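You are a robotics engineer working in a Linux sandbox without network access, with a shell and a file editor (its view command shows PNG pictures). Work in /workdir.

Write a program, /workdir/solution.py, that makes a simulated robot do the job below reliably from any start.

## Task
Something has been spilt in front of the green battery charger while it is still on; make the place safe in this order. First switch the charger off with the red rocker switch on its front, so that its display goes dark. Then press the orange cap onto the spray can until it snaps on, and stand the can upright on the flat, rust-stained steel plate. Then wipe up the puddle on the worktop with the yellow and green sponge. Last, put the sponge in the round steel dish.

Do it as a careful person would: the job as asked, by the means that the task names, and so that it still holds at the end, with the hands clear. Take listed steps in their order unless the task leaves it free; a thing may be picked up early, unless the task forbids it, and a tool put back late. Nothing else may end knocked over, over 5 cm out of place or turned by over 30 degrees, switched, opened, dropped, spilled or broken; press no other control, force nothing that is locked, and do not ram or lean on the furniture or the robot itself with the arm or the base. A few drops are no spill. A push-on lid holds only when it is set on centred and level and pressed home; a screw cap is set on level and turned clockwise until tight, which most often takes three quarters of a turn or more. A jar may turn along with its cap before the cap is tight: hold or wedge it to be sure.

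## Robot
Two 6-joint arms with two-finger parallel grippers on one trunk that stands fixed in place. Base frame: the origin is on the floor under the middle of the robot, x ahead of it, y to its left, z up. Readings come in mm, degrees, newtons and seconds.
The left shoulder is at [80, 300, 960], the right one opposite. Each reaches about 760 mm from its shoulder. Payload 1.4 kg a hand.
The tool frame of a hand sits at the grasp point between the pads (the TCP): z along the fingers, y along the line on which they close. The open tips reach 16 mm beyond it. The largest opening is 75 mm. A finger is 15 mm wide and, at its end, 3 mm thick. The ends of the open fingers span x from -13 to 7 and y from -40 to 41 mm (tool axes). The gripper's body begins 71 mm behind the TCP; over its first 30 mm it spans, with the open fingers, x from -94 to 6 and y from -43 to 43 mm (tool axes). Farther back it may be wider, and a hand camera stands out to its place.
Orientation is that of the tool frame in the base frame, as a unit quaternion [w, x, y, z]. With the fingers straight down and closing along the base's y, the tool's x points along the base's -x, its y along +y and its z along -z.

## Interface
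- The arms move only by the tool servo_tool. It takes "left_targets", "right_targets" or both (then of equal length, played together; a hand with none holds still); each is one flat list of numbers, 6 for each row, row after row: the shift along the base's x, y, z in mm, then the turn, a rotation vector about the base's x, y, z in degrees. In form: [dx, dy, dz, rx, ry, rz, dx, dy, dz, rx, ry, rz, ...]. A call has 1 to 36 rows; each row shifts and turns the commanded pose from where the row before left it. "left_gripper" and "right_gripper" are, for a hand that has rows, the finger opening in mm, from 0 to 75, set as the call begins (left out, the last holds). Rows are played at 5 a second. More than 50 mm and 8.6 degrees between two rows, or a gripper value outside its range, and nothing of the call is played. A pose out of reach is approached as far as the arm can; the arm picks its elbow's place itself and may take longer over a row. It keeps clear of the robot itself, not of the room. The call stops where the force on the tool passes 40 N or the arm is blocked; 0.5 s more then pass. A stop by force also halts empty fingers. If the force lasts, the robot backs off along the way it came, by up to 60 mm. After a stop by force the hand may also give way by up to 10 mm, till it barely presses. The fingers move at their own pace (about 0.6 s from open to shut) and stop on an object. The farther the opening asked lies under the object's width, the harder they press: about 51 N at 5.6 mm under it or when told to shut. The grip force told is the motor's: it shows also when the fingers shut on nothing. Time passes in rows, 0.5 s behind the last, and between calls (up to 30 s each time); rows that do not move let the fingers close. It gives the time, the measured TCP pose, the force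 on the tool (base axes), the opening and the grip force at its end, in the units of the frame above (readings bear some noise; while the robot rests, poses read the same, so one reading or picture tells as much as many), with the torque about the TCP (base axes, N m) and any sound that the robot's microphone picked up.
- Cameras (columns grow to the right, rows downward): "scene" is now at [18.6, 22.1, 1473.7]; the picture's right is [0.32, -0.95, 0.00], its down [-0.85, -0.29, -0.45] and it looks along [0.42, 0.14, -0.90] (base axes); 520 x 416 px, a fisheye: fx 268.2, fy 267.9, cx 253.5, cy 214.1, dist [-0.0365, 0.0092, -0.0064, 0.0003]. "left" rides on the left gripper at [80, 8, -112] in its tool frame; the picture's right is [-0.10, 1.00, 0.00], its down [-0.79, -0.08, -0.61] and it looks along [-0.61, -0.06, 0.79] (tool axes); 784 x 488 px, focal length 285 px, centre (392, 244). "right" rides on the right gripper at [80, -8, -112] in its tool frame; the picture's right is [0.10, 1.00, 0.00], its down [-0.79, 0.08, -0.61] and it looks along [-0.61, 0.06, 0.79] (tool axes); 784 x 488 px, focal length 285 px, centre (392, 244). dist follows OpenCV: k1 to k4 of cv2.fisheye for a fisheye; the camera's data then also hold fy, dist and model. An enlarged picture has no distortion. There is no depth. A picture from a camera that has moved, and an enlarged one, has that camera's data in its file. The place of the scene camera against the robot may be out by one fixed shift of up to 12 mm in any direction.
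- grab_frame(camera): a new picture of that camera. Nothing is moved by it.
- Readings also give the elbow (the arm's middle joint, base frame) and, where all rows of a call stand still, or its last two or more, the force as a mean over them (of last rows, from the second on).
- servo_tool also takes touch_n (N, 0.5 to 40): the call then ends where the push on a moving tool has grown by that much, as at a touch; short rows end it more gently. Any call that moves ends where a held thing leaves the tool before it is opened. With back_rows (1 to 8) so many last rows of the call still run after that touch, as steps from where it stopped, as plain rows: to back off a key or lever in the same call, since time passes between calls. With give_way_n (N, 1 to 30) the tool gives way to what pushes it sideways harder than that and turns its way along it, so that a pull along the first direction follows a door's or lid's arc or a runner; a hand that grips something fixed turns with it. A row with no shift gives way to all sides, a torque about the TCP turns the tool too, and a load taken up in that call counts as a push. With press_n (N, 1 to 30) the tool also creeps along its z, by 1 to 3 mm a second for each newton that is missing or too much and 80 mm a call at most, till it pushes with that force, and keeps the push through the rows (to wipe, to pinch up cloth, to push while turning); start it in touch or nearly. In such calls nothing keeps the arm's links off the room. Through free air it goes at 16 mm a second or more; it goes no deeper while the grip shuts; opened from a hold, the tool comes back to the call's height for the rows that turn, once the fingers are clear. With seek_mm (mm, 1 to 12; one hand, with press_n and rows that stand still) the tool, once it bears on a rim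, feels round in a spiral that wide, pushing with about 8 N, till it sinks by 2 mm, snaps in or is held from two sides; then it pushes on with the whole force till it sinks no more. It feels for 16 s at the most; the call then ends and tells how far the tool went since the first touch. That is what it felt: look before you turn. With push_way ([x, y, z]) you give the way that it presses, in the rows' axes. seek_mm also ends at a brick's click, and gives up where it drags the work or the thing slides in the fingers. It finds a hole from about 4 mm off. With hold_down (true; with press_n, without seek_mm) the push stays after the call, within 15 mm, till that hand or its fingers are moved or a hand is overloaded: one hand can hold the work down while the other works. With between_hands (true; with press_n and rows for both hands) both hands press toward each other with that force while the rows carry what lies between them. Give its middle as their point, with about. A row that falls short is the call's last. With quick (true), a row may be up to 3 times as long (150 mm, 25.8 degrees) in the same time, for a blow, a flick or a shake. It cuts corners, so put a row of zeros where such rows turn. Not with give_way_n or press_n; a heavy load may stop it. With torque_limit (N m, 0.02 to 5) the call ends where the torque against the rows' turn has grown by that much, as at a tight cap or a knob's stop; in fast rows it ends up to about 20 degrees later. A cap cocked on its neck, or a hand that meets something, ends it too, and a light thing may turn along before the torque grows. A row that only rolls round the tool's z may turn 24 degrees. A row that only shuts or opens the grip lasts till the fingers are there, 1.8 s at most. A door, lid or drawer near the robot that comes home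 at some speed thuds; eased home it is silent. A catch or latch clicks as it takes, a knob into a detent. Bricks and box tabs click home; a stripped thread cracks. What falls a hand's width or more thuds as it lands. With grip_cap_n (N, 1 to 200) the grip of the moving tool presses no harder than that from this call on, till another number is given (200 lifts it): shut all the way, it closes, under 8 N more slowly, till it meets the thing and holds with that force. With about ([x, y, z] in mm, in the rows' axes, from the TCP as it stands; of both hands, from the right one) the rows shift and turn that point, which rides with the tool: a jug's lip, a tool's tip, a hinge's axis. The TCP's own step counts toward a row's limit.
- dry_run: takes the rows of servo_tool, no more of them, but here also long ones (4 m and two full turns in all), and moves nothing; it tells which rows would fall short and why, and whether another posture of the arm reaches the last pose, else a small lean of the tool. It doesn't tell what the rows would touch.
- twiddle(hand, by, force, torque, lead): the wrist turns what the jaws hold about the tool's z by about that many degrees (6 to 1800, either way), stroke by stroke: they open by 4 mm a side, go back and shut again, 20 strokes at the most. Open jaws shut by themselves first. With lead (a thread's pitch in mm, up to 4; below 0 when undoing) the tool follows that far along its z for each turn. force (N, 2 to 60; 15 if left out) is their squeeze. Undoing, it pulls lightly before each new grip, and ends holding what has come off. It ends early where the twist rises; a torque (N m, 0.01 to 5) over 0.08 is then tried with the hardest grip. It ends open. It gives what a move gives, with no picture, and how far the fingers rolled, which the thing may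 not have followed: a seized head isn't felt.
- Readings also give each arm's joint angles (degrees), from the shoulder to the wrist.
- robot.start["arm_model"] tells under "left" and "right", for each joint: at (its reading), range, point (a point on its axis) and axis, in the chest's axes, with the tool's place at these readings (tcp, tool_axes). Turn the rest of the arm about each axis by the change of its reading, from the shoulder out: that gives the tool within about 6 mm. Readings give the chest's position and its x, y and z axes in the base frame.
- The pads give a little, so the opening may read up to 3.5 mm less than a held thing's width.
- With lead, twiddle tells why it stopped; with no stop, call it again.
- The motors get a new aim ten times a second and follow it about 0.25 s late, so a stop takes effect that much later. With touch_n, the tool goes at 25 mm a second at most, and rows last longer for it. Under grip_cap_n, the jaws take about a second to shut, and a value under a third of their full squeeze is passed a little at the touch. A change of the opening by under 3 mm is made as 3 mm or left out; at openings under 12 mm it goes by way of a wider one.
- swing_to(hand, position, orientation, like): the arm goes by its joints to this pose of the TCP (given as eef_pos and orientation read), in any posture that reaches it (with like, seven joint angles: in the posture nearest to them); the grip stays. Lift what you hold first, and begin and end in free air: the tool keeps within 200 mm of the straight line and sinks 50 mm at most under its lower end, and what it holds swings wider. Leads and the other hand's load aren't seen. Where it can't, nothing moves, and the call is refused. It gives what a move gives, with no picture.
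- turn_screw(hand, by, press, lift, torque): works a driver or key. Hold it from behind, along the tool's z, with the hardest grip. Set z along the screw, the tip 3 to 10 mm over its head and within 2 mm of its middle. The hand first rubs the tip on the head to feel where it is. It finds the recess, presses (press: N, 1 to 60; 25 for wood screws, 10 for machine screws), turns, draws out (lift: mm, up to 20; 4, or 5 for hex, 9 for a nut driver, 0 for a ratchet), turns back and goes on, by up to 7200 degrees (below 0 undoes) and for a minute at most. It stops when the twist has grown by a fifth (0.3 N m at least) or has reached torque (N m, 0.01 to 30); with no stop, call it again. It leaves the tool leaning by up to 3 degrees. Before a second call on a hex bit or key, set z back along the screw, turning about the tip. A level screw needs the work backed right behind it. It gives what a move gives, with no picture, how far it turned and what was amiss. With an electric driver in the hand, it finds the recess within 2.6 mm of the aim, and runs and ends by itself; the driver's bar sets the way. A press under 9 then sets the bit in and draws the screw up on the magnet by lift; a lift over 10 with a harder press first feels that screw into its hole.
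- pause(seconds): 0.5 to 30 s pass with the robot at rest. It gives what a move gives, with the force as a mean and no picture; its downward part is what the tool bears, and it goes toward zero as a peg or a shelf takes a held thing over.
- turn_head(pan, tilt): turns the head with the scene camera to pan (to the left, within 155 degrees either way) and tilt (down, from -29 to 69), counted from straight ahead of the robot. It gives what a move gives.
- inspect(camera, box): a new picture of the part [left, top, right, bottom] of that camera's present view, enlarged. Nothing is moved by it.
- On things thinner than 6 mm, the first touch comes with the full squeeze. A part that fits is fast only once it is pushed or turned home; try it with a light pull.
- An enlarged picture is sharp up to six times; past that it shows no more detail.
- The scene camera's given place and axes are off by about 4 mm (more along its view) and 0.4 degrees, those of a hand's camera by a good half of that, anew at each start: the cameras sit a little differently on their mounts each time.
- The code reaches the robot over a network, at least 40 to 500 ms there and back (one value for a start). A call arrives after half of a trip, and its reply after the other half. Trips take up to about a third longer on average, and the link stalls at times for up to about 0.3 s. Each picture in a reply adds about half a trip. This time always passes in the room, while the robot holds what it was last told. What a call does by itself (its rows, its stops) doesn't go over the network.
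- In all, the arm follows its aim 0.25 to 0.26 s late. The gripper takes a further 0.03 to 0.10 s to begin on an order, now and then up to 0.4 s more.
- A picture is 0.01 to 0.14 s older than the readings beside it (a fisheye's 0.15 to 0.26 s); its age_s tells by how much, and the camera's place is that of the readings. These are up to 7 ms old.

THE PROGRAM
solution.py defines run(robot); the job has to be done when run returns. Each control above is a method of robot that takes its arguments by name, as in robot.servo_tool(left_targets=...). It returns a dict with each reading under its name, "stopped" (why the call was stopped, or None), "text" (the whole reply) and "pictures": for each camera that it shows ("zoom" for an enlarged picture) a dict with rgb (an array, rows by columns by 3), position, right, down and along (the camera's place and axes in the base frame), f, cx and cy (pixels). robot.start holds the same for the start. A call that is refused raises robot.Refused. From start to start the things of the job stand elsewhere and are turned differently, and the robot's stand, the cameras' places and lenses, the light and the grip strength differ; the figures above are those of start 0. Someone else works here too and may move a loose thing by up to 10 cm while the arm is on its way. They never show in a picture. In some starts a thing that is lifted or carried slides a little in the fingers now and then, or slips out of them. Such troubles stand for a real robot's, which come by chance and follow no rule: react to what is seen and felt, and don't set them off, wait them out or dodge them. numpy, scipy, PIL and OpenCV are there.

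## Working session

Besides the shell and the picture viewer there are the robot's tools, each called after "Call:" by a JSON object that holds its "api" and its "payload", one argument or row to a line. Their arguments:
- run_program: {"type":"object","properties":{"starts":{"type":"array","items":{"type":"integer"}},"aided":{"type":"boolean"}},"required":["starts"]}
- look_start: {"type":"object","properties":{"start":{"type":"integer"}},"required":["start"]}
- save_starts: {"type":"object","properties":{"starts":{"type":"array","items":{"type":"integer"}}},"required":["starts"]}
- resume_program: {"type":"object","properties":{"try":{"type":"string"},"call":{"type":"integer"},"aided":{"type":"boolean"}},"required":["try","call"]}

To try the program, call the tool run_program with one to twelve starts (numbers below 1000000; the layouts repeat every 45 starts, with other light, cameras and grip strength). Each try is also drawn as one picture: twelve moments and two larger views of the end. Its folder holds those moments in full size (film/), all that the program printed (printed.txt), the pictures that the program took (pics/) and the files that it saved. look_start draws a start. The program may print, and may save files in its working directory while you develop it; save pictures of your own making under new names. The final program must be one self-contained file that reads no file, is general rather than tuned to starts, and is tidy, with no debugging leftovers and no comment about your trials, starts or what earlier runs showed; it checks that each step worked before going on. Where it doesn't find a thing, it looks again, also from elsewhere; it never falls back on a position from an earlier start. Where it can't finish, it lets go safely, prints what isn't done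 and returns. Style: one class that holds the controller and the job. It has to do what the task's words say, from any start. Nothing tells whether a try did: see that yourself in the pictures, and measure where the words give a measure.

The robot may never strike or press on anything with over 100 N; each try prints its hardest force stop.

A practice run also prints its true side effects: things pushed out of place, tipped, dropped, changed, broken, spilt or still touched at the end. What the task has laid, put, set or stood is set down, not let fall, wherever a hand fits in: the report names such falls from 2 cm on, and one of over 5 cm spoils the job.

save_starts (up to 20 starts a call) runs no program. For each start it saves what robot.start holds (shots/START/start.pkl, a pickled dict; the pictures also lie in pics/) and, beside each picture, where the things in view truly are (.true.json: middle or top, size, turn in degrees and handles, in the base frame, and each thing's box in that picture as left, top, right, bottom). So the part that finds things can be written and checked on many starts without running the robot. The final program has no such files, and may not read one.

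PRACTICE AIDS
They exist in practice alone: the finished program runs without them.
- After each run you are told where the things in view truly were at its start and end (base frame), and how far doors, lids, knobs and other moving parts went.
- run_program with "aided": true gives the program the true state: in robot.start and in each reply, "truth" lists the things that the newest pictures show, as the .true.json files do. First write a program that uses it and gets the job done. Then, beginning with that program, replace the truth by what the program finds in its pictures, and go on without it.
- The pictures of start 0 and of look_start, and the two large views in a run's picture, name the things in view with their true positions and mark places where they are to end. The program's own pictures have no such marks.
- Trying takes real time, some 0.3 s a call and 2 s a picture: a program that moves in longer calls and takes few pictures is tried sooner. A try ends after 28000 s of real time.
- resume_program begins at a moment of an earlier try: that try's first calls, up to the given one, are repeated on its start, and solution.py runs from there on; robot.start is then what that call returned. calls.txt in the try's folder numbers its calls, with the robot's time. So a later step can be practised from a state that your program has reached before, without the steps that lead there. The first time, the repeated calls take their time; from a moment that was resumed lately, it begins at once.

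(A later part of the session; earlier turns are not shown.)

Call:
{"api": "run_program", "payload": {
  "starts": [162,163,164,165,166,167,168,169,170,171,172,173]
}}

```text
start 162: the program ran to its end; ended at 408 s after 241 calls; force stops 0; side effects: none; picture: runs/051_start162/film.png
truly, at the start (base frame, mm): charger switch middle [719.0, 180.0, 979.0], turned to 12.0 degrees (shut -12.0, open 12.0); brake cleaner can middle [652.0, 247.0, 991.0], turned -121.0 degrees; steel plate middle [620.0, 365.0, 916.0], turned 0.0 degrees; sponge middle [695.0, -236.0, 926.0]; steel parts dish middle [675.0, -390.0, 931.0], turned -100.0 degrees; lid middle [600.0, 140.0, 933.0], turned -90.0 degrees; eighth drawer middle [710.0, -505.0, 757.0], slid to 0.0 (shut 0.0, open 420.0); battery charger middle [800.0, 240.0, 997.0], turned -90.0 degrees; seventh drawer middle [710.0, 49.0, 757.0], slid to 0.0 (shut 0.0, open 420.0); socket case lid middle [671.0, 634.0, 920.0], turned to -0.0 degrees (shut 180.0, open 0.0); red charger lead middle [817.0, 187.0, 921.0]; black charger lead middle [830.0, 236.0, 915.0]; sixth drawer middle [710.0, 580.0, 757.0], slid to 0.0 (shut 0.0, open 420.0)
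truly, at the end (base frame, mm): charger switch middle [719.0, 180.0, 977.0], turned to -11.9 degrees (shut -12.0, open 12.0); brake cleaner can middle [623.0, 363.0, 1003.0], turned -109.0 degrees; steel plate middle [620.0, 365.0, 916.0], turned 0.0 degrees; sponge middle [679.0, -391.0, 940.0]; steel parts dish middle [675.0, -390.0, 931.0], turned -100.0 degrees; lid middle [623.0, 363.0, 1075.0], turned -68.0 degrees
truly, parts that move: charger switch turns from -12 (shut) to 12 (open) degrees: 12 at the start, -12 to 12 on the way, -11.9 at the end; eighth drawer slides from 0 (shut) to 420 (open) mm: 0 at the start, 0 to 0 on the way, 0 at the end; seventh drawer slides from 0 (shut) to 420 (open) mm: 0 at the start, 0 to 0 on the way, 0 at the end; socket case lid turns from 180 (shut) to 0 (open) degrees: -0 at the start, -0 to -0 on the way, -0 at the end; sixth drawer slides from 0 (shut) to 420 (open) mm: 0 at the start, 0 to 0 on the way, 0 at the end; nail slides from 0 (shut) to 32 (open) mm: 0 at the start, 0 to 0 on the way, 0 at the end; test button slides from 0 (shut) to 2 (open) mm: -0 at the start, -0 to -0 on the way, -0 at the end; light button slides from 0 (shut) to 2 (open) mm: -0 at the start, -0 to -0 on the way, -0 at the end
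Trouble: the plate seems to have been moved.
The job is done.

start 163: the program ran to its end; ended at 253 s after 198 calls; force stops 0; side effects: none; picture: runs/051_start163/film.png
truly, at the start (base frame, mm): charger switch middle [669.0, 230.0, 979.0], turned to 12.0 degrees (shut -12.0, open 12.0); brake cleaner can middle [602.0, 285.0, 991.0], turned -82.0 degrees; steel plate middle [526.0, 415.0, 916.0], turned -9.0 degrees; sponge middle [636.0, -168.0, 926.0]; steel parts dish middle [613.0, -311.0, 931.0], turned -86.0 degrees; lid middle [550.0, 190.0, 933.0], turned -90.0 degrees; eighth drawer middle [660.0, -455.0, 757.0], slid to 0.0 (shut 0.0, open 420.0); seventh drawer middle [660.0, 99.0, 757.0], slid to 0.0 (shut 0.0, open 420.0); battery charger middle [750.0, 290.0, 997.0], turned -90.0 degrees; red charger lead middle [767.0, 237.0, 921.0]; black charger lead middle [780.0, 286.0, 915.0]; air chuck middle [775.0, -442.0, 919.0], turned -180.0 degrees; black charger clamp middle [755.0, 83.0, 919.0], turned 180.0 degrees; red charger clamp middle [785.0, 102.0, 937.0], turned -167.0 degrees; sixth drawer middle [660.0, 630.0, 757.0], slid to 0.0 (shut 0.0, open 420.0); air hose middle [841.0, -275.0, 916.0]
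truly, at the end (base frame, mm): charger switch middle [669.0, 230.0, 977.0], turned to -12.0 degrees (shut -12.0, open 12.0); brake cleaner can middle [530.0, 419.0, 1003.0], turned -68.0 degrees; steel plate middle [526.0, 415.0, 916.0], turned -9.0 degrees; sponge middle [618.0, -311.0, 940.0]; steel parts dish middle [613.0, -311.0, 931.0], turned -86.0 degrees; lid middle [530.0, 419.0, 1075.0], turned -67.0 degrees
truly, parts that move: charger switch turns from -12 (shut) to 12 (open) degrees: 12 at the start, -12 to 12 on the way, -12 at the end; eighth drawer slides from 0 (shut) to 420 (open) mm: 0 at the start, 0 to 0 on the way, 0 at the end; seventh drawer slides from 0 (shut) to 420 (open) mm: 0 at the start, 0 to 0 on the way, 0 at the end; sixth drawer slides from 0 (shut) to 420 (open) mm: 0 at the start, 0 to 0 on the way, 0 at the end; nail slides from 0 (shut) to 32 (open) mm: 0 at the start, 0 to 0 on the way, 0 at the end; socket case lid turns from 180 (shut) to 0 (open) degrees: -0 at the start, -0 to -0 on the way, -0 at the end; test button slides from 0 (shut) to 2 (open) mm: -0 at the start, -0 to -0 on the way, -0 at the end; light button slides from 0 (shut) to 2 (open) mm: -0 at the start, -0 to -0 on the way, -0 at the end
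The job is done.

start 164: the program ran to its end; ended at 260 s after 198 calls; force stops 0; side effects: none; picture: runs/051_start164/film.png
truly, at the start (base frame, mm): charger switch middle [669.0, 180.0, 979.0], turned to 12.0 degrees (shut -12.0, open 12.0); brake cleaner can middle [592.0, 223.0, 991.0], turned -178.0 degrees; steel plate middle [570.0, 365.0, 916.0], turned 0.0 degrees; sponge middle [505.0, -302.0, 926.0]; steel parts dish middle [660.0, -280.0, 931.0], turned -90.0 degrees; lid middle [550.0, 140.0, 933.0], turned -90.0 degrees; battery charger middle [750.0, 240.0, 997.0], turned -90.0 degrees; seventh drawer middle [660.0, 49.0, 757.0], slid to 0.0 (shut 0.0, open 420.0); red charger lead middle [767.0, 187.0, 921.0]; black charger lead middle [780.0, 236.0, 915.0]; socket case lid middle [621.0, 634.0, 920.0], turned to -0.0 degrees (shut 180.0, open 0.0); sixth drawer middle [660.0, 580.0, 757.0], slid to 0.0 (shut 0.0, open 420.0); eighth drawer middle [660.0, -505.0, 757.0], slid to 0.0 (shut 0.0, open 420.0); black charger clamp middle [755.0, 33.0, 919.0], turned 180.0 degrees
truly, at the end (base frame, mm): charger switch middle [669.0, 180.0, 977.0], turned to -12.0 degrees (shut -12.0, open 12.0); brake cleaner can middle [584.0, 369.0, 1003.0], turned -155.0 degrees; steel plate middle [570.0, 365.0, 916.0], turned 0.0 degrees; sponge middle [668.0, -281.0, 940.0]; steel parts dish middle [660.0, -280.0, 931.0], turned -90.0 degrees; lid middle [584.0, 369.0, 1075.0], turned -89.0 degrees
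truly, parts that move: charger switch turns from -12 (shut) to 12 (open) degrees: 12 at the start, -12 to 12 on the way, -12 at the end; seventh drawer slides from 0 (shut) to 420 (open) mm: 0 at the start, 0 to 0 on the way, 0 at the end; socket case lid turns from 180 (shut) to 0 (open) degrees: -0 at the start, -0 to -0 on the way, -0 at the end; sixth drawer slides from 0 (shut) to 420 (open) mm: 0 at the start, 0 to 0 on the way, 0 at the end; eighth drawer slides from 0 (shut) to 420 (open) mm: 0 at the start, 0 to 0 on the way, 0 at the end; nail slides from 0 (shut) to 32 (open) mm: 0 at the start, 0 to 0 on the way, 0 at the end; air switch turns from -12 (shut) to 12 (open) degrees: -12 at the start, -12 to -12 on the way, -12 at the end; boost switch turns from -12 (shut) to 12 (open) degrees: -12 at the start, -12 to -12 on the way, -12 at the end
The job is done.

start 165: the program ran to its end; ended at 259 s after 188 calls; force stops 0; side effects: none; picture: runs/051_start165/film.png
truly, at the start (base frame, mm): charger switch middle [669.0, 180.0, 979.0], turned to 12.0 degrees (shut -12.0, open 12.0); brake cleaner can middle [588.0, 236.0, 991.0], turned 153.0 degrees; steel plate middle [550.0, 369.0, 916.0], turned -5.0 degrees; sponge middle [519.0, -221.0, 926.0]; steel parts dish middle [660.0, -280.0, 931.0], turned -90.0 degrees; lid middle [550.0, 140.0, 933.0], turned -90.0 degrees; battery charger middle [750.0, 240.0, 997.0], turned -90.0 degrees; seventh drawer middle [660.0, 49.0, 757.0], slid to 0.0 (shut 0.0, open 420.0); red charger lead middle [767.0, 187.0, 921.0]; black charger lead middle [780.0, 236.0, 915.0]; socket case lid middle [621.0, 634.0, 920.0], turned to -0.0 degrees (shut 180.0, open 0.0); sixth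 drawer middle [660.0, 580.0, 757.0], slid to 0.0 (shut 0.0, open 420.0); eighth drawer middle [660.0, -505.0, 757.0], slid to 0.0 (shut 0.0, open 420.0); black charger clamp middle [755.0, 33.0, 919.0], turned 180.0 degrees
truly, at the end (base frame, mm): charger switch middle [669.0, 180.0, 977.0], turned to -12.0 degrees (shut -12.0, open 12.0); brake cleaner can middle [548.0, 368.0, 1003.0], turned 166.0 degrees; steel plate middle [550.0, 369.0, 916.0], turned -5.0 degrees; sponge middle [669.0, -278.0, 940.0]; steel parts dish middle [660.0, -280.0, 931.0], turned -90.0 degrees; lid middle [548.0, 368.0, 1075.0], turned -74.0 degrees; socket case lid middle [621.0, 634.0, 920.0], turned to -0.0 degrees (shut 180.0, open 0.0)
truly, parts that move: charger switch turns from -12 (shut) to 12 (open) degrees: 12 at the start, -12 to 12 on the way, -12 at the end; seventh drawer slides from 0 (shut) to 420 (open) mm: 0 at the start, 0 to 0 on the way, 0 at the end; socket case lid turns from 180 (shut) to 0 (open) degrees: -0 at the start, -0 to -0 on the way, -0 at the end; sixth drawer slides from 0 (shut) to 420 (open) mm: 0 at the start, 0 to 0 on the way, 0 at the end; eighth drawer slides from 0 (shut) to 420 (open) mm: 0 at the start, 0 to 0 on the way, 0 at the end; nail slides from 0 (shut) to 32 (open) mm: 0 at the start, 0 to 0 on the way, 0 at the end; boost switch turns from -12 (shut) to 12 (open) degrees: -12 at the start, -12 to -12 on the way, -12 at the end; test button slides from 0 (shut) to 2 (open) mm: -0 at the start, -0 to -0 on the way, -0 at the end
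The job is done.

start 166: the program ran to its end; ended at 318 s after 199 calls; force stops 0; side effects: none; picture: runs/051_start166/film.png
truly, at the start (base frame, mm): charger switch middle [669.0, 180.0, 979.0], turned to 12.0 degrees (shut -12.0, open 12.0); brake cleaner can middle [507.0, 239.0, 991.0], turned 121.0 degrees; steel plate middle [570.0, 365.0, 916.0], turned 0.0 degrees; sponge middle [530.0, -220.0, 926.0]; steel parts dish middle [615.0, -363.0, 931.0], turned -160.0 degrees; lid middle [550.0, 140.0, 933.0], turned -90.0 degrees; eighth drawer middle [660.0, -505.0, 757.0], slid to 0.0 (shut 0.0, open 420.0)
truly, at the end (base frame, mm): charger switch middle [669.0, 180.0, 977.0], turned to -12.0 degrees (shut -12.0, open 12.0); brake cleaner can middle [568.0, 357.0, 1003.0], turned 135.0 degrees; steel plate middle [570.0, 365.0, 916.0], turned 0.0 degrees; sponge middle [622.0, -360.0, 940.0]; steel parts dish middle [615.0, -363.0, 931.0], turned -160.0 degrees; lid middle [568.0, 357.0, 1075.0], turned -114.0 degrees
truly, parts that move: charger switch turns from -12 (shut) to 12 (open) degrees: 12 at the start, -12 to 12 on the way, -12 at the end; eighth drawer slides from 0 (shut) to 420 (open) mm: 0 at the start, 0 to 0 on the way, 0 at the end; socket case lid turns from 180 (shut) to 0 (open) degrees: -0 at the start, -0 to -0 on the way, -0 at the end; seventh drawer slides from 0 (shut) to 420 (open) mm: 0 at the start, 0 to 0 on the way, 0 at the end; nail slides from 0 (shut) to 32 (open) mm: 0 at the start, 0 to 0 on the way, 0 at the end; sixth drawer slides from 0 (shut) to 420 (open) mm: 0 at the start, 0 to 0 on the way, 0 at the end; boost switch turns from -12 (shut) to 12 (open) degrees: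 -12 at the start, -12 to -12 on the way, -12 at the end; test button slides from 0 (shut) to 2 (open) mm: -0 at the start, -0 to -0 on the way, -0 at the end
The job is done.

start 167: the program ran to its end; ended at 247 s after 191 calls; force stops 0; side effects: none; picture: runs/051_start167/film.png
truly, at the start (base frame, mm): charger switch middle [669.0, 180.0, 979.0], turned to 12.0 degrees (shut -12.0, open 12.0); brake cleaner can middle [510.0, 221.0, 991.0], turned 178.0 degrees; steel plate middle [560.0, 339.0, 916.0], turned 1.0 degrees; sponge middle [611.0, -200.0, 926.0]; steel parts dish middle [625.0, -403.0, 931.0], turned -52.0 degrees; lid middle [550.0, 140.0, 933.0], turned -90.0 degrees; eighth drawer middle [660.0, -505.0, 757.0], slid to 0.0 (shut 0.0, open 420.0); air chuck middle [775.0, -492.0, 919.0], turned -180.0 degrees; 13 mm wrench middle [816.0, -160.0, 914.0], turned 10.0 degrees; air hose middle [841.0, -325.0, 916.0]
truly, at the end (base frame, mm): charger switch middle [669.0, 180.0, 977.0], turned to -12.0 degrees (shut -12.0, open 12.0); brake cleaner can middle [566.0, 342.0, 1003.0], turned -167.0 degrees; steel plate middle [560.0, 339.0, 916.0], turned 1.0 degrees; sponge middle [628.0, -408.0, 940.0]; steel parts dish middle [625.0, -403.0, 931.0], turned -51.0 degrees; lid middle [566.0, 342.0, 1075.0], turned -139.0 degrees; socket case lid middle [621.0, 634.0, 920.0], turned to -0.0 degrees (shut 180.0, open 0.0)
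truly, parts that move: charger switch turns from -12 (shut) to 12 (open) degrees: 12 at the start, -12 to 12 on the way, -12 at the end; eighth drawer slides from 0 (shut) to 420 (open) mm: 0 at the start, 0 to 0 on the way, 0 at the end; socket case lid turns from 180 (shut) to 0 (open) degrees: -0 at the start, -0 to -0 on the way, -0 at the end; seventh drawer slides from 0 (shut) to 420 (open) mm: 0 at the start, 0 to 0 on the way, 0 at the end; nail slides from 0 (shut) to 32 (open) mm: 0 at the start, 0 to 0 on the way, 0 at the end; sixth drawer slides from 0 (shut) to 420 (open) mm: 0 at the start, 0 to 0 on the way, 0 at the end; test button slides from 0 (shut) to 2 (open) mm: -0 at the start, -0 to -0 on the way, -0 at the end; light button slides from 0 (shut) to 2 (open) mm: -0 at the start, -0 to -0 on the way, -0 at the end
The job is done.

start 168: the program ran to its end; ended at 379 s after 301 calls; force stops 0; side effects: none; picture: runs/051_start168/film.png
truly, at the start (base frame, mm): charger switch middle [619.0, 180.0, 979.0], turned to 12.0 degrees (shut -12.0, open 12.0); brake cleaner can middle [562.0, 241.0, 991.0], turned 15.0 degrees; steel plate middle [520.0, 365.0, 916.0], turned 0.0 degrees; sponge middle [485.0, -329.0, 926.0]; steel parts dish middle [610.0, -280.0, 931.0], turned -90.0 degrees; lid middle [500.0, 140.0, 933.0], turned -90.0 degrees; eighth drawer middle [610.0, -505.0, 757.0], slid to 0.0 (shut 0.0, open 420.0); battery charger middle [700.0, 240.0, 997.0], turned -90.0 degrees; seventh drawer middle [610.0, 49.0, 757.0], slid to 0.0 (shut 0.0, open 420.0); socket case lid middle [571.0, 634.0, 920.0], turned to -0.0 degrees (shut 180.0, open 0.0); red charger lead middle [717.0, 187.0, 921.0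]; black charger lead middle [730.0, 236.0, 915.0]; sixth drawer middle [610.0, 580.0, 757.0], slid to 0.0 (shut 0.0, open 420.0)
truly, at the end (base frame, mm): charger switch middle [619.0, 180.0, 977.0], turned to -12.0 degrees (shut -12.0, open 12.0); brake cleaner can middle [523.0, 366.0, 1003.0], turned 27.0 degrees; steel plate middle [520.0, 365.0, 916.0], turned 0.0 degrees; sponge middle [590.0, -281.0, 956.0]; steel parts dish middle [557.0, -289.0, 931.0], turned -95.0 degrees; lid middle [523.0, 366.0, 1075.0], turned -65.0 degrees; socket case lid middle [571.0, 634.0, 920.0], turned to -0.0 degrees (shut 180.0, open 0.0)
truly, parts that move: charger switch turns from -12 (shut) to 12 (open) degrees: 12 at the start, -12 to 12 on the way, -12 at the end; eighth drawer slides from 0 (shut) to 420 (open) mm: 0 at the start, 0 to 0 on the way, 0 at the end; seventh drawer slides from 0 (shut) to 420 (open) mm: 0 at the start, 0 to 0 on the way, 0 at the end; socket case lid turns from 180 (shut) to 0 (open) degrees: -0 at the start, -0 to -0 on the way, -0 at the end; sixth drawer slides from 0 (shut) to 420 (open) mm: 0 at the start, 0 to 0 on the way, 0 at the end; nail slides from 0 (shut) to 32 (open) mm: 0 at the start, 0 to 0 on the way, 0 at the end; air switch turns from -12 (shut) to 12 (open) degrees: -12 at the start, -12 to -12 on the way, -12 at the end; boost switch turns from -12 (shut) to 12 (open) degrees: -12 at the start, -12 to -12 on the way, -12 at the end
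Trouble: the sponge is not in the dish.
Trouble: the sponge is not where it was.
Trouble: the sponge is not where it was.
Trouble: the sponge is not where it was.
Trouble: the sponge is not where it was.
Not done: put the sponge in the dish.

start 169: the program ran to its end; ended at 278 s after 192 calls; force stops 0; side effects: none; picture: runs/051_start169/film.png
truly, at the start (base frame, mm): charger switch middle [669.0, 180.0, 979.0], turned to 12.0 degrees (shut -12.0, open 12.0); brake cleaner can middle [576.0, 246.0, 991.0], turned -78.0 degrees; steel plate middle [570.0, 365.0, 916.0], turned 0.0 degrees; sponge middle [502.0, -238.0, 926.0]; steel parts dish middle [650.0, -357.0, 931.0], turned -86.0 degrees; lid middle [550.0, 140.0, 933.0], turned -90.0 degrees; battery charger middle [750.0, 240.0, 997.0], turned -90.0 degrees; seventh drawer middle [660.0, 49.0, 757.0], slid to 0.0 (shut 0.0, open 420.0); red charger lead middle [767.0, 187.0, 921.0]; black charger lead middle [780.0, 236.0, 915.0]; socket case lid middle [621.0, 634.0, 920.0], turned to -0.0 degrees (shut 180.0, open 0.0); sixth drawer middle [660.0, 580.0, 757.0], slid to 0.0 (shut 0.0, open 420.0); eighth drawer middle [660.0, -505.0, 757.0], slid to 0.0 (shut 0.0, open 420.0); black charger clamp middle [755.0, 33.0, 919.0], turned 180.0 degrees
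truly, at the end (base frame, mm): charger switch middle [669.0, 180.0, 977.0], turned to -12.0 degrees (shut -12.0, open 12.0); brake cleaner can middle [571.0, 367.0, 1003.0], turned -65.0 degrees; steel plate middle [570.0, 365.0, 916.0], turned 0.0 degrees; sponge middle [655.0, -356.0, 940.0]; steel parts dish middle [650.0, -357.0, 931.0], turned -86.0 degrees; lid middle [571.0, 367.0, 1075.0], turned -74.0 degrees; socket case lid middle [621.0, 634.0, 920.0], turned to -0.0 degrees (shut 180.0, open 0.0)
truly, parts that move: charger switch turns from -12 (shut) to 12 (open) degrees: 12 at the start, -12 to 12 on the way, -12 at the end; seventh drawer slides from 0 (shut) to 420 (open) mm: 0 at the start, 0 to 0 on the way, 0 at the end; socket case lid turns from 180 (shut) to 0 (open) degrees: -0 at the start, -0 to -0 on the way, -0 at the end; sixth drawer slides from 0 (shut) to 420 (open) mm: 0 at the start, 0 to 0 on the way, 0 at the end; eighth drawer slides from 0 (shut) to 420 (open) mm: 0 at the start, 0 to 0 on the way, 0 at the end; nail slides from 0 (shut) to 32 (open) mm: 0 at the start, 0 to 0 on the way, 0 at the end; boost switch turns from -12 (shut) to 12 (open) degrees: -12 at the start, -12 to -12 on the way, -12 at the end; air switch turns from -12 (shut) to 12 (open) degrees: -12 at the start, -12 to -12 on the way, -12 at the end
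The job is done.

start 170: the program ran to its end; ended at 310 s after 222 calls; force stops 0; side effects: none; picture: runs/051_start170/film.png
truly, at the start (base frame, mm): charger switch middle [719.0, 230.0, 979.0], turned to 12.0 degrees (shut -12.0, open 12.0); brake cleaner can middle [667.0, 284.0, 991.0], turned -125.0 degrees; steel plate middle [620.0, 415.0, 916.0], turned 0.0 degrees; sponge middle [544.0, -125.0, 926.0]; steel parts dish middle [590.0, -281.0, 931.0], turned 162.0 degrees; lid middle [600.0, 190.0, 933.0], turned -90.0 degrees; eighth drawer middle [710.0, -455.0, 757.0], slid to 0.0 (shut 0.0, open 420.0); seventh drawer middle [710.0, 99.0, 757.0], slid to 0.0 (shut 0.0, open 420.0); battery charger middle [800.0, 290.0, 997.0], turned -90.0 degrees; red charger lead middle [817.0, 237.0, 921.0]; black charger lead middle [830.0, 286.0, 915.0]
truly, at the end (base frame, mm): charger switch middle [719.0, 230.0, 977.0], turned to -11.9 degrees (shut -12.0, open 12.0); brake cleaner can middle [622.0, 412.0, 1003.0], turned -110.0 degrees; steel plate middle [620.0, 415.0, 916.0], turned 0.0 degrees; sponge middle [599.0, -281.0, 940.0]; steel parts dish middle [590.0, -281.0, 931.0], turned 162.0 degrees; lid middle [622.0, 412.0, 1075.0], turned -66.0 degrees
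truly, parts that move: charger switch turns from -12 (shut) to 12 (open) degrees: 12 at the start, -11.9 to 12 on the way, -11.9 at the end; eighth drawer slides from 0 (shut) to 420 (open) mm: 0 at the start, 0 to 0 on the way, 0 at the end; seventh drawer slides from 0 (shut) to 420 (open) mm: 0 at the start, 0 to 0 on the way, 0 at the end; socket case lid turns from 180 (shut) to 0 (open) degrees: -0 at the start, -0 to -0 on the way, -0 at the end; nail slides from 0 (shut) to 32 (open) mm: 0 at the start, 0 to 0 on the way, 0 at the end; sixth drawer slides from 0 (shut) to 420 (open) mm: 0 at the start, 0 to 0 on the way, 0 at the end; test button slides from 0 (shut) to 2 (open) mm: -0 at the start, -0 to -0 on the way, -0 at the end; light button slides from 0 (shut) to 2 (open) mm: -0 at the start, -0 to -0 on the way, -0 at the end
The job is done.

start 171: the program ran to its end; ended at 389 s after 262 calls; force stops 0; side effects: none; picture: runs/051_start171/film.png
truly, at the start (base frame, mm): charger switch middle [619.0, 180.0, 979.0], turned to 12.0 degrees (shut -12.0, open 12.0); brake cleaner can middle [541.0, 259.0, 991.0], turned 98.0 degrees; steel plate middle [520.0, 365.0, 916.0], turned 0.0 degrees; sponge middle [462.0, -217.0, 926.0]; steel parts dish middle [610.0, -280.0, 931.0], turned -90.0 degrees; lid middle [500.0, 140.0, 933.0], turned -90.0 degrees; eighth drawer middle [610.0, -505.0, 757.0], slid to 0.0 (shut 0.0, open 420.0); battery charger middle [700.0, 240.0, 997.0], turned -90.0 degrees; seventh drawer middle [610.0, 49.0, 757.0], slid to 0.0 (shut 0.0, open 420.0); red charger lead middle [717.0, 187.0, 921.0]; socket case lid middle [571.0, 634.0, 920.0], turned to -0.0 degrees (shut 180.0, open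 0.0); black charger lead middle [730.0, 236.0, 915.0]; sixth drawer middle [610.0, 580.0, 757.0], slid to 0.0 (shut 0.0, open 420.0)
truly, at the end (base frame, mm): charger switch middle [619.0, 180.0, 977.0], turned to -12.0 degrees (shut -12.0, open 12.0); brake cleaner can middle [500.0, 362.0, 1003.0], turned 113.0 degrees; steel plate middle [520.0, 365.0, 916.0], turned 0.0 degrees; sponge middle [613.0, -284.0, 940.0]; steel parts dish middle [610.0, -280.0, 931.0], turned -90.0 degrees; lid middle [500.0, 362.0, 1075.0], turned -61.0 degrees; socket case lid middle [571.0, 634.0, 920.0], turned to -0.0 degrees (shut 180.0, open 0.0)
truly, parts that move: charger switch turns from -12 (shut) to 12 (open) degrees: 12 at the start, -12 to 12 on the way, -12 at the end; eighth drawer slides from 0 (shut) to 420 (open) mm: 0 at the start, 0 to 0 on the way, 0 at the end; seventh drawer slides from 0 (shut) to 420 (open) mm: 0 at the start, 0 to 0 on the way, 0 at the end; socket case lid turns from 180 (shut) to 0 (open) degrees: -0 at the start, -0 to -0 on the way, -0 at the end; sixth drawer slides from 0 (shut) to 420 (open) mm: 0 at the start, 0 to 0 on the way, 0 at the end; nail slides from 0 (shut) to 32 (open) mm: 0 at the start, 0 to 0 on the way, 0 at the end; air switch turns from -12 (shut) to 12 (open) degrees: -12 at the start, -12 to -12 on the way, -12 at the end; boost switch turns from -12 (shut) to 12 (open) degrees: -12 at the start, -12 to -12 on the way, -12 at the end
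Trouble: the can is not on the plate.
The job is done.

start 172: the program ran to its end; ended at 281 s after 191 calls; force stops 0; side effects: none; picture: runs/051_start172/film.png
truly, at the start (base frame, mm): charger switch middle [669.0, 180.0, 979.0], turned to 12.0 degrees (shut -12.0, open 12.0); brake cleaner can middle [586.0, 254.0, 991.0], turned -92.0 degrees; steel plate middle [553.0, 362.0, 916.0], turned 5.0 degrees; sponge middle [570.0, -177.0, 926.0]; steel parts dish middle [648.0, -359.0, 931.0], turned -161.0 degrees; lid middle [550.0, 140.0, 933.0], turned -90.0 degrees; eighth drawer middle [660.0, -505.0, 757.0], slid to 0.0 (shut 0.0, open 420.0); battery charger middle [750.0, 240.0, 997.0], turned -90.0 degrees; seventh drawer middle [660.0, 49.0, 757.0], slid to 0.0 (shut 0.0, open 420.0); red charger lead middle [767.0, 187.0, 921.0]; socket case lid middle [621.0, 634.0, 920.0], turned to -0.0 degrees (shut 180.0, open 0.0); sixth drawer middle [660.0, 580.0, 757.0], slid to 0.0 (shut 0.0, open 420.0); air chuck middle [775.0, -492.0, 919.0], turned -180.0 degrees; 13 mm wrench middle [816.0, -160.0, 914.0], turned 10.0 degrees; black charger clamp middle [755.0, 33.0, 919.0], turned 180.0 degrees; air hose middle [841.0, -325.0, 916.0]
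truly, at the end (base frame, mm): charger switch middle [669.0, 180.0, 977.0], turned to -12.0 degrees (shut -12.0, open 12.0); brake cleaner can middle [553.0, 349.0, 1003.0], turned -81.0 degrees; steel plate middle [553.0, 362.0, 916.0], turned 5.0 degrees; sponge middle [655.0, -355.0, 940.0]; steel parts dish middle [648.0, -359.0, 931.0], turned -161.0 degrees; lid middle [553.0, 349.0, 1075.0], turned -64.0 degrees; socket case lid middle [621.0, 634.0, 920.0], turned to -0.0 degrees (shut 180.0, open 0.0)
truly, parts that move: charger switch turns from -12 (shut) to 12 (open) degrees: 12 at the start, -12 to 12 on the way, -12 at the end; eighth drawer slides from 0 (shut) to 420 (open) mm: 0 at the start, 0 to 0 on the way, 0 at the end; seventh drawer slides from 0 (shut) to 420 (open) mm: 0 at the start, 0 to 0 on the way, 0 at the end; socket case lid turns from 180 (shut) to 0 (open) degrees: -0 at the start, -0 to -0 on the way, -0 at the end; sixth drawer slides from 0 (shut) to 420 (open) mm: 0 at the start, 0 to 0 on the way, 0 at the end; nail slides from 0 (shut) to 32 (open) mm: 0 at the start, 0 to 0 on the way, 0 at the end; test button slides from 0 (shut) to 2 (open) mm: -0 at the start, -0 to -0 on the way, -0 at the end; boost switch turns from -12 (shut) to 12 (open) degrees: -12 at the start, -12 to -12 on the way, -12 at the end
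The job is done.

start 173: the program ran to its end; ended at 297 s after 190 calls; force stops 0; side effects: none; picture: runs/051_start173/film.png
truly, at the start (base frame, mm): charger switch middle [669.0, 180.0, 979.0], turned to 12.0 degrees (shut -12.0, open 12.0); brake cleaner can middle [594.0, 240.0, 991.0], turned 81.0 degrees; steel plate middle [570.0, 373.0, 916.0], turned 4.0 degrees; sponge middle [503.0, -195.0, 926.0]; steel parts dish middle [639.0, -377.0, 931.0], turned 139.0 degrees; lid middle [550.0, 140.0, 933.0], turned -90.0 degrees; eighth drawer middle [660.0, -505.0, 757.0], slid to 0.0 (shut 0.0, open 420.0); battery charger middle [750.0, 240.0, 997.0], turned -90.0 degrees; seventh drawer middle [660.0, 49.0, 757.0], slid to 0.0 (shut 0.0, open 420.0); red charger lead middle [767.0, 187.0, 921.0]; black charger lead middle [780.0, 236.0, 915.0]; socket case lid middle [621.0, 634.0, 920.0], turned to -0.0 degrees (shut 180.0, open 0.0); sixth drawer middle [660.0, 580.0, 757.0], slid to 0.0 (shut 0.0, open 420.0); air chuck middle [775.0, -492.0, 919.0], turned -180.0 degrees; 13 mm wrench middle [816.0, -160.0, 914.0], turned 10.0 degrees; black charger clamp middle [755.0, 33.0, 919.0], turned 180.0 degrees
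truly, at the end (base frame, mm): charger switch middle [669.0, 180.0, 977.0], turned to -12.0 degrees (shut -12.0, open 12.0); brake cleaner can middle [571.0, 363.0, 1003.0], turned 93.0 degrees; steel plate middle [570.0, 373.0, 916.0], turned 4.0 degrees; sponge middle [646.0, -374.0, 940.0]; steel parts dish middle [639.0, -377.0, 931.0], turned 139.0 degrees; lid middle [571.0, 363.0, 1075.0], turned -69.0 degrees; socket case lid middle [621.0, 634.0, 920.0], turned to -0.0 degrees (shut 180.0, open 0.0)
truly, parts that move: charger switch turns from -12 (shut) to 12 (open) degrees: 12 at the start, -12 to 12 on the way, -12 at the end; eighth drawer slides from 0 (shut) to 420 (open) mm: 0 at the start, 0 to 0 on the way, 0 at the end; seventh drawer slides from 0 (shut) to 420 (open) mm: 0 at the start, 0 to 0 on the way, 0 at the end; socket case lid turns from 180 (shut) to 0 (open) degrees: -0 at the start, -0 to -0 on the way, -0 at the end; sixth drawer slides from 0 (shut) to 420 (open) mm: 0 at the start, 0 to 0 on the way, 0 at the end; nail slides from 0 (shut) to 32 (open) mm: 0 at the start, 0 to 0 on the way, 0 at the end; boost switch turns from -12 (shut) to 12 (open) degrees: -12 at the start, -12 to -12 on the way, -12 at the end; air switch turns from -12 (shut) to 12 (open) degrees: -12 at the start, -12 to -12 on the way, -12 at the end
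The job is done.
```

```bash
cd /workdir && python3 dev/sum.py 051; grep -n "STEP wipe" runs/051_start168/log.txt; awk '/STEP wipe/{f=1} f' runs/051_start168/log.txt | cut -c1-260 | head -150
```

```text
162 settles 54 x1.4 unmet [] ['fit43_cappedcan:0.55', 'fit44_cappedcan:0.46', 'fit45_cappedcan:0.46', 'fit46_cappedcan:0.53', 'fit47_cappedcan:0.54', 'fit48_cappedcan:0.51', 'fit50_cappedcan:0.49'] press; click; cap_can ('the plate seems to have been moved'); snap; wet [1389]; wet None
163 settles 44 x1.3 unmet [] ['fit39_cappedcan:0.61', 'fit42_cappedcan:0.60'] press; click; snap; wet [1396]; STOP row 3 (right hand): the held thing left the tool; the comma; STOP row 33 (right hand): the held thing left the tool; the comm; wet None
164 settles 46 x1.3 unmet ['2.5/1.6'] ['fit38_cappedcan:0.57', 'fit39_cappedcan:0.56', 'fit40_cappedcan:0.57', 'fit41_cappedcan:0.59', 'fit42_cappedcan:0.55', 'fit43_cappedcan:0.56', 'fit45_cappedcan:0.58'] press; click; snap; wet [1431]; wet None
165 settles 42 x1.2 unmet [] ['fit39_cappedcan:0.59', 'fit41_cappedcan:0.60', 'fit42_cappedcan:0.60', 'fit44_cappedcan:0.60'] press; click; snap; wet [1392]; STOP row 3 (right hand): the held thing left the tool; the comma; wet None
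166 settles 49 x1.2 unmet [] [] press; click; snap; wet [1416]; wet None
167 settles 44 x1.2 unmet [] ['fit37_cappedcan:0.61', 'fit38_cappedcan:0.61', 'fit41_cappedcan:0.60', 'fit42_cappedcan:0.59'] press; click; snap; wet [1359]; wet None
168 settles 56 x1.3 unmet [] ['fit39_cappedcan:0.61', 'fit56_sponge:0.58', 'fit99_sponge:0.36', 'fit107_sponge:0.37', 'fit115_sponge:0.36', 'fit123_sponge:0.37'] press; click; snap; wet [1388]; STOP row 2 (right hand): the held thing left the tool; the comma; STOP row 1 (right hand): the held thing left the tool; the comma; STOP row 2 (right hand): the held thing left the tool; the comma; wet None; stow_sponge ('the sponge is not in the dish'); stow_sponge ('the sponge is not where it was'); stow_sponge ('the sponge is not where it was'); stow_sponge ('the sponge is not where it was'); stow_sponge ('the sponge is not where it was')
169 settles 44 x1.2 unmet [] ['fit37_cappedcan:0.61', 'fit38_cappedcan:0.61', 'fit40_cappedcan:0.61', 'fit41_cappedcan:0.57', 'fit42_cappedcan:0.53', 'fit44_cappedcan:0.48'] press; click; snap; wet [1381]; wet None
170 settles 50 x1.3 unmet [] ['fit37_cappedcan:0.53', 'fit38_cappedcan:0.51', 'fit39_cappedcan:0.53', 'fit40_cappedcan:0.53', 'fit41_cappedcan:0.56', 'fit42_cappedcan:0.53', 'fit44_cappedcan:0.55'] press; click; snap; wet [1395]; STOP row 2 (right hand): the held thing left the tool; the comma; STOP row 4 (right hand): the held thing left the tool; the comma; wet None
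171 settles 56 x1.2 unmet ['1.8/1.6'] [] press; click; snap; stand_can ('the can is not on the plate'); wet [1368]; STOP row 2 (right hand): the held thing left the tool; the comma; wet None
172 settles 40 x1.4 unmet ['5.8/1.6'] ['fit40_cappedcan:0.61', 'fit41_cappedcan:0.54', 'fit43_cappedcan:0.53'] press; click; snap; wet [1334]; wet None
173 settles 43 x1.2 unmet [] ['fit37_cappedcan:0.60', 'fit38_cappedcan:0.57', 'fit39_cappedcan:0.58', 'fit40_cappedcan:0.57', 'fit41_cappedcan:0.56', 'fit42_cappedcan:0.54', 'fit44_cappedcan:0.49'] press; click; snap; wet [1373]; wet None
97:STEP wipe
STEP wipe
SURVEY sc50 410.0 charger [696.5 234.9] 0; capped can [533.7 370.3] -0; plate [525.4 364.1] -1; sponge [482.5 -329.1] 94; dish [606. -283.] 0;
WET sc51 [1388] [531.3 -79.5]
SURVEY sc54 410.0 charger [699.5 236.8] -2; capped can [533.7 370.3] -0; plate [525.2 364.5] -1; sponge [482.5 -329.1] 94; dish [606. -283.] 0;
t152 grasp_sponge/grip n5 [0. 0. 0.] > [239.9 -521.7 1114.3] op75 g0
t156 grasp_sponge/travel n12 [241.9 172.9 -100.5] > [480. -351.4 1015.] op75 g0 SETTLE x1 w9 miss [ 3.6 -0.2 -1.7 0.2 -0.3 -0.3] bias [0. 0. 0.]
RECHECK sc55 sight/recheck dish: 3mm 0.40;
fit56_sponge grasp_sponge/sight d [-12.9 0.9 -3.2] rot [-0.4 5.9 2.6] share 0.58 shift [ 1.6 -1.8 3.5] skew [ 0.5 -5.9 0. ]
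t158 take_sponge/grasp_sponge n6 [2. -18.4 -52.1] > [486.9 -366.8 963.6] op75 g0 SETTLE x1 w4 miss [ 0.5 -1.5 -0.9 -0.1 0.4 -0.4] bias [0. 0. 0.]
RECHECK sc57 sight/recheck dish: 0mm 0.43;
fit58_sponge grasp_sponge/sight d [-0.9 -1.2 3.1] rot [0.8 -0. -0.2] share 0.71 shift [ 2.5 -0.  0.9] skew [-0.2 -5.9 0. ]
t160 take_sponge/grasp_sponge n5 [-0.9 -1. 2.4] > [485.6 -368.2 962.9] op75 g0 SETTLE x1 w1.8 miss [ 1.7 -0.1 -0.2 -0.  0.2 -0.3] bias [0. 0. 0.]
RECHECK sc59 sight/recheck dish: 2mm 0.43;
fit60_sponge grasp_sponge/sight d [-0.1 0.6 0.2] rot [0. -0. 0.] share 0.63 shift [ 2.6 -0.6 0.7] skew [-0.3 -5.9 0. ]
t162 take_sponge/grasp_sponge n5 [0. 0.9 -29.7] > [485.7 -368.5 935.2] op75 g0
STOP stopped in row 2 (right hand): the held thing left the tool; the comma
t164 take_up/grip n5 [0. 0. 0.] > [487.1 -369.7 935.8] op42 g4
t166 take_sponge/grasp_sponge n3 [-0.6 -1.4 22.6] > [486.6 -369.4 956.3] op43 g3
t168 hold_sponge_aside/take_sponge n9 [-0.8 -60.4 -5.2] > [486. -430.2 953.] op43 g3 SETTLE x1 w4 miss [ 0.4 0.5 -2.2 0.1 0.1 0.2] bias [0. 0. 0.]
t170 take_sponge/set_down n4 [-0.1 0.1 -5.] > [486.4 -430.6 948.6] op43 g2 SETTLE x1 w3.5 miss [-0.1 0.9 -2.8 0.  0.4 0. ] bias [0. 0. 0.]
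t176 set_down/press n26 [0.1 -0.9 -6.6] > [486.1 -430.4 935.8] op43 g3
t177 release/grip n5 [0. 0. 0.] > [485.7 -430.3 935.5] op75 g0
t179 set_down/release n4 [-1.2 0.4 31.] > [484.1 -429.6 971.3] op75 g0
t182 park/travel n11 [-245.4 -89.4 139.7] > [239.1 -520.9 1107.5] op75 g0 SETTLE x1 w9 miss [0.9 0.9 2.5 0.1 0.1 0.4] bias [0. 0. 0.]
SURVEY sc63 410.0 charger [696.6 234.9] 0; capped can [533.7 370.3] -0; plate [525.3 364.2] -1; sponge [481. -391.] 91; dish [606. -283.] 0;
t186 grasp_sponge/grip n5 [0. 0. 0.] > [239.1 -520.9 1107.7] op75 g0
t189 grasp_sponge/travel n12 [241.1 155.5 -106.3] > [478.4 -364.4 1004.5] op75 g0 SETTLE x1 w9 miss [ 2. -0.6 -0.5 -0.  0.2 0.1] bias [0. 0. 0.]
RECHECK sc64 sight/recheck dish: 0mm 0.36;
fit65_sponge grasp_sponge/sight d [3.6 -0.1 0.7] rot [-0.8 0.8 2.1] share 0.99 shift [-2.3 -1.8 0.2] skew [ 0.6 -6.7 -0. ]
t192 take_sponge/grasp_sponge n6 [4.8 -27.4 -43.3] > [480.7 -390. 961.2] op75 g0 SETTLE x1 w4 miss [ 0.3 -1. -0.7 -0.2 0.3 -0. ] bias [0. 0. 0.]
RECHECK sc66 sight/recheck dish: 0mm 0.50;
fit67_sponge grasp_sponge/sight d [-1.4 -1.3 0.8] rot [0.9 0.2 -0.4] share 0.85 shift [-1.1 0.3 -0.6] skew [-0.4 -6.9 0.1]
t194 take_sponge/grasp_sponge n4 [-1.3 -0.6 0.3] > [480.8 -390.5 961.2] op75 g0 SETTLE x1 w1.8 miss [ 0.2 -0.5 -0.6 -0.1 0.2 -0.1] bias [0. 0. 0.]
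RECHECK sc68 sight/recheck dish: 0mm 0.47;
fit69_sponge grasp_sponge/sight d [-0.1 0.7 -0.] rot [0. -0.1 0.1] share 0.86 shift [-1. -0.4 -0.6] skew [-0.4 -6.8 0.1]
t196 take_sponge/grasp_sponge n5 [-0.1 0.7 -28.3] > [479.8 -391.7 934.6] op75 g0
STOP stopped in row 1 (right hand): the held thing left the tool; the comma
STOP stopped in row 2 (right hand): the held thing left the tool; the comma
t200 take_up/grip n5 [0. 0. 0.] > [480.5 -392.9 938.8] op32 g10
t201 take_sponge/grasp_sponge n3 [-0.5 -1.9 30.9] > [479.3 -393.4 956.2] op32 g8
t202 hold_sponge_aside/take_sponge n3 [-1.2 -0.5 23.] > [478. -394.2 980.4] op32 g9
t206 hold_sponge_aside/travel n17 [68.8 -20.9 42.3] > [545.6 -414.4 1027.8] op32 g8 SETTLE x1 w9 miss [ 2.  0.4 1. -0.3 -0.3 0.2] bias [0. 0. 0.]
SURVEY sc73 410.0 charger [699.5 236.8] -2; capped can [533.7 370.3] -0; plate [525.2 364.5] -1; dish [609. -280.] 0;
t212 scrub/travel n12 [-2.8 203.8 6.5] > [542.4 -214.1 1032.8] op32 g9 SETTLE x1 w9 miss [ 2.6 0.8 2.3 0.2 -0.7 0.3] bias [0. 0. 0.]
t214 scrub/travel n5 [3.5 54.1 -46.5] > [547. -158.3 992.3] op32 g9 SETTLE x1 w9 miss [ 1.3 0.3 0.5 0.1 -0.3 0.3] bias [0. 0. 0.]
t216 wipe/scrub n5 [-0.6 0.2 -33.9] > [546.2 -158.6 957.6] op32 g8 SETTLE x1 w6 miss [ 2.1 0.6 1.2 0.3 -0.6 0.2] bias [0. 0. 0.]
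t238 wipe/scrub n105 [31.9 12.3 21.1] > [578.4 -145.5 963.5] op32 g8
t241 hold_sponge_aside/travel n5 [-31.6 -23.8 52.9] > [547.2 -166.2 1016.7] op32 g8 SETTLE x1 w9 miss [ 0.9 0.2 5.4 0.3 -0.8 0.1] bias [0. 0. 0.]
t244 hold_sponge_aside/travel n14 [2.3 -244.9 -0.] > [548.5 -411.4 1027.] op32 g8 SETTLE x1 w9 miss [ 2.1 0.4 1.8 -0.3 -0.8 -0. ] bias [0. 0. 0.]
SURVEY sc79 410.0 charger [699.6 236.8] -2; capped can [533.7 370.3] -0; plate [525.2 364.5] -1; dish [609. -280.] 0;
WET sc80 None
STEP stow_sponge
t248 hold_sponge_aside/travel n2 [2.9 -0. 2.6] > [550.9 -412.1 1028.6] op32 g9 SETTLE x1 w9 miss [-0.3 1.1 0.2 -0.  0.1 0.2] bias [0. 0. 0.]
SURVEY sc84 410.0 charger [696.6 235.] -0; capped can [533.7 370.4] -0; plate [525.1 364.7] -1; dish [609. -280.] 0;
t253 stow_sponge/travel n8 [65.6 125.3 -7.6] > [617.5 -290.3 1025.5] op32 g8 SETTLE x1 w9 miss [ 1.4 -0. -1.2 0.3 -0.3 0.1] bias [0. 0. 0.]
t255 stow_sponge/travel n3 [-8. 8.4 -23.9] > [609.5 -281.3 988.3] op32 g8 SETTLE x1 w9 miss [ 1.3 0.8 8.5 0.2 -1.4 -0. ] bias [0. 0. 0.]
t256 stow_sponge/set_down n4 [-0. 0.2 -34.] > [613.2 -280.8 968.6] op32 g9
t258 stow_sponge/set_down n4 [-2.2 0.5 -5.2] > [612.8 -280.7 967.5] op32 g9
t259 stow_sponge/set_down n4 [-1.8 0.5 -5.9] > [611.5 -280. 966.6] op32 g9
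t260 stow_sponge/set_down n4 [-0.7 -0.8 -5.1] > [612.4 -280.1 964.3] op32 g9 SETTLE x4 w3.5 miss [-1.6 -0.4 -1.5 -0.2 0.7 0.1] bias [ -4.6 -0.1 -12.9]
t266 set_down/press n26 [1.5 0.4 -9.4] > [617.8 -279.5 956.] op32 g9
t268 release/grip n5 [0. 0. 0.] > [612.3 -279.6 949.3] op75 g0
t269 set_down/release n4 [-0.1 0.5 38.2] > [607.3 -279.6 971.1] op75 g0
t271 park/travel n5 [-40.2 -37.6 78.6] > [568.6 -313.2 1044.3] op75 g0
t272 park/travel n2 [3.9 0.4 17.] > [572.6 -313.5 1065.3] op75 g0 SETTLE x2 w9 miss [ 0.6 0.5 -2.1 0.2 0.1 0. ] bias [-0.5 0.1 4.1]
t275 park/travel n9 [-188.5 -131.2 16.9] > [386.4 -448. 1088.2] op75 g0 SETTLE x1 w9 miss [ 0.9 1.8 -1.5 -0.1 0.4 0.5] bias [-0.5 0.1 4.1]
t277 park/travel n7 [-143.5 -73.4 24.6] > [238.8 -519.8 1112.6] op75 g0 SETTLE x1 w9 miss [ 1.2 -0.2 -2.6 -0.2 0.2 0.1] bias [-0.5 0.1 4.1]
SURVEY sc91 410.0 charger [701.2 237.4] -2; capped can [533.7 370.3] -0; plate [524.4 366.5] 1; dish [556.5 -290.5] 0; sponge [599.2 -296.2] 168;
TROUBLE stow_sponge RuntimeError('the sponge is not in the dish')
STEP regroup
t284 regroup/grip n5 [0. 0. 0.] > [241.7 519.1 1109.3] op74 g0
t285 regroup/grip n5 [0. 0. 0.] > [238.7 -519.8 1112.2] op75 g0
STEP stow_sponge
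SURVEY sc97 410.0 charger [701.1 237.3] -2; capped can [535.4 371.] 0; plate [525.2 364.2] -1; dish [556.5 -290.5] 0; sponge [635.3 -303.6] 169;
t295 grasp_sponge/grip n5 [0. 0. 0.] > [239.6 -519.4 1112.5] op75 g0
t299 grasp_sponge/travel n17 [385.2 219.7 -102.9] > [626.4 -302.9 1018.7] op75 g0
t300 grasp_sponge/travel n2 [0.3 -0.2 -7.3] > [625. -302.2 1001.4] op75 g0 SETTLE x2 w9 miss [ 1.1 -0.2 8.3 0. -0.7 -0.1] bias [-0.8 0.6 -4. ]
RECHECK sc98 sight/recheck dish: unseen;
fit99_sponge grasp_sponge/sight d [-20.5 13.5 20.1] rot [-0.5 0.7 5.6] share 0.36
TROUBLE stow_sponge RuntimeError('the sponge is not where it was')
STEP regroup
t302 regroup/grip n5 [0. 0. 0.] > [253.1 521.5 1101.] op74 g0
t304 regroup/grip n5 [0. 0. 0.] > [624.9 -302.1 1001.2] op75 g0
t308 park/travel n17 [-388.3 -217.5 100.4] > [237.2 -519. 1097.7] op75 g0
t310 park/travel n2 [4.8 -2.8 12.] > [241.7 -522. 1113.3] op75 g0 SETTLE x2 w9 miss [-1.7 2. -3.3 0.4 0.2 -0.4] bias [ 1.7 -0.3 7.1]
STEP stow_sponge
SURVEY sc105 410.0 charger [701.2 237.4] -2; capped can [533.7 370.3] -0; plate [526.6 366.2] -0; dish [556.5 -290.5] 0; sponge [635.5 -303.7] 170;
t319 grasp_sponge/grip n5 [0. 0. 0.] > [241.8 -522.1 1113.8] op75 g0
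t323 grasp_sponge/travel n17 [386.5 219.8 -102.8] > [630.2 -303.6 1021.3] op75 g0
t324 grasp_sponge/travel n2 [-2.5 0.5 -7.2] > [625.1 -302.4 996.1] op75 g0
t325 grasp_sponge/travel n2 [0.8 -0.8 15.6] > [627.8 -302.6 1008.7] op75 g0 SETTLE x3 w9 miss [-0.7 -0.  0.4 -0.1 -0. -0. ] bias [0.7 0.3 7.8]
RECHECK sc106 sight/recheck dish: unseen;
fit107_sponge grasp_sponge/sight d [5.6 5.1 6.4] rot [-0.4 -0.3 5.3] share 0.37
TROUBLE stow_sponge RuntimeError('the sponge is not where it was')
STEP regroup
t327 regroup/grip n5 [0. 0. 0.] > [253.1 521.5 1101.] op74 g0
t329 regroup/grip n5 [0. 0. 0.] > [627.7 -302.4 1009.4] op75 g0
t333 park/travel n17 [-388.1 -216.9 94.] > [239. -518.7 1110.6] op75 g0 SETTLE x1 w9 miss [ 1. -1.3 -0.6 -1.  0.3 0.2] bias [0.7 0.3 7.8]
STEP stow_sponge
SURVEY sc113 410.0 charger [701.1 237.7] -2; capped can [533.7 370.3] -0; plate [525.2 364.5] -1; dish [556.5 -290.5] 0; sponge [636.2 -303.7] 170;
t343 grasp_sponge/grip n5 [0. 0. 0.] > [238.9 -518.8 1111.5] op75 g0
t347 grasp_sponge/travel n17 [388.8 218.7 -101.7] > [628.7 -302. 1024.8] op75 g0
t348 grasp_sponge/travel n2 [-3.3 -0.6 -19.4] > [624.2 -301.6 999.] op75 g0
t349 grasp_sponge/travel n2 [4.1 -0.6 16.1] > [626.6 -302. 1005.5] op75 g0 SETTLE x3 w9 miss [ 0.4 0.2 3.6 0.1 -0.7 -0.2] bias [1.8 0.4 2.7]
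RECHECK sc114 sight/recheck dish: unseen;
fit115_sponge grasp_sponge/sight d [0.7 7.6 9.4] rot [-0. -0.3 5.1] share 0.36
TROUBLE stow_sponge RuntimeError('the sponge is not where it was')
STEP regroup
t351 regroup/grip n5 [0. 0. 0.] > [253.1 521.5 1101.] op74 g0
t353 regroup/grip n5 [0. 0. 0.] > [626.7 -301.9 1005.7] op75 g0
t357 park/travel n17 [-388.5 -217.5 100.2] > [240. -519.4 1104.8] op75 g0 SETTLE x1 w9 miss [ 0. -0.6 5.2 -0.7 -0.4 0.4] bias [1.8 0.4 2.7]
STEP stow_sponge
SURVEY sc121 410.0 charger [701.1 237.6] -2; capped can [533.7 370.3] -0; plate [525.3 364.3] -1; dish [556.5 -289.] 0; sponge [635.5 -303.6] 170;
t367 grasp_sponge/grip n5 [0. 0. 0.] > [240.1 -519.5 1105.8] op75 g0
t371 grasp_sponge/travel n17 [389.6 219. -101.8] > [630.2 -300.7 1017.2] op75 g0 SETTLE x1 w9 miss [-2.3 -0.8 -7.9 0.2 0.9 0.2] bias [1.8 0.4 2.7]
RECHECK sc122 sight/recheck dish: unseen;
fit123_sponge grasp_sponge/sight d [-2. 5.8 6.] rot [-1.5 -1. 5.2] share 0.37
TROUBLE stow_sponge RuntimeError('the sponge is not where it was')
STEP regroup
t373 regroup/grip n5 [0. 0. 0.] > [253.1 521.6 1101.] op74 g0
t375 regroup/grip n5 [0. 0. 0.] > [629.5 -300.9 1014.9] op75 g0
t379 park/travel n17 [-389.7 -218.8 100.5] > [240.1 -518.4 1106.2] op75 g0 SETTLE x1 w9 miss [-0.1 -1.6 3.8 -0.2 -0.1 0. ] bias [1.8 0.4 2.7]
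STEP let_go
```

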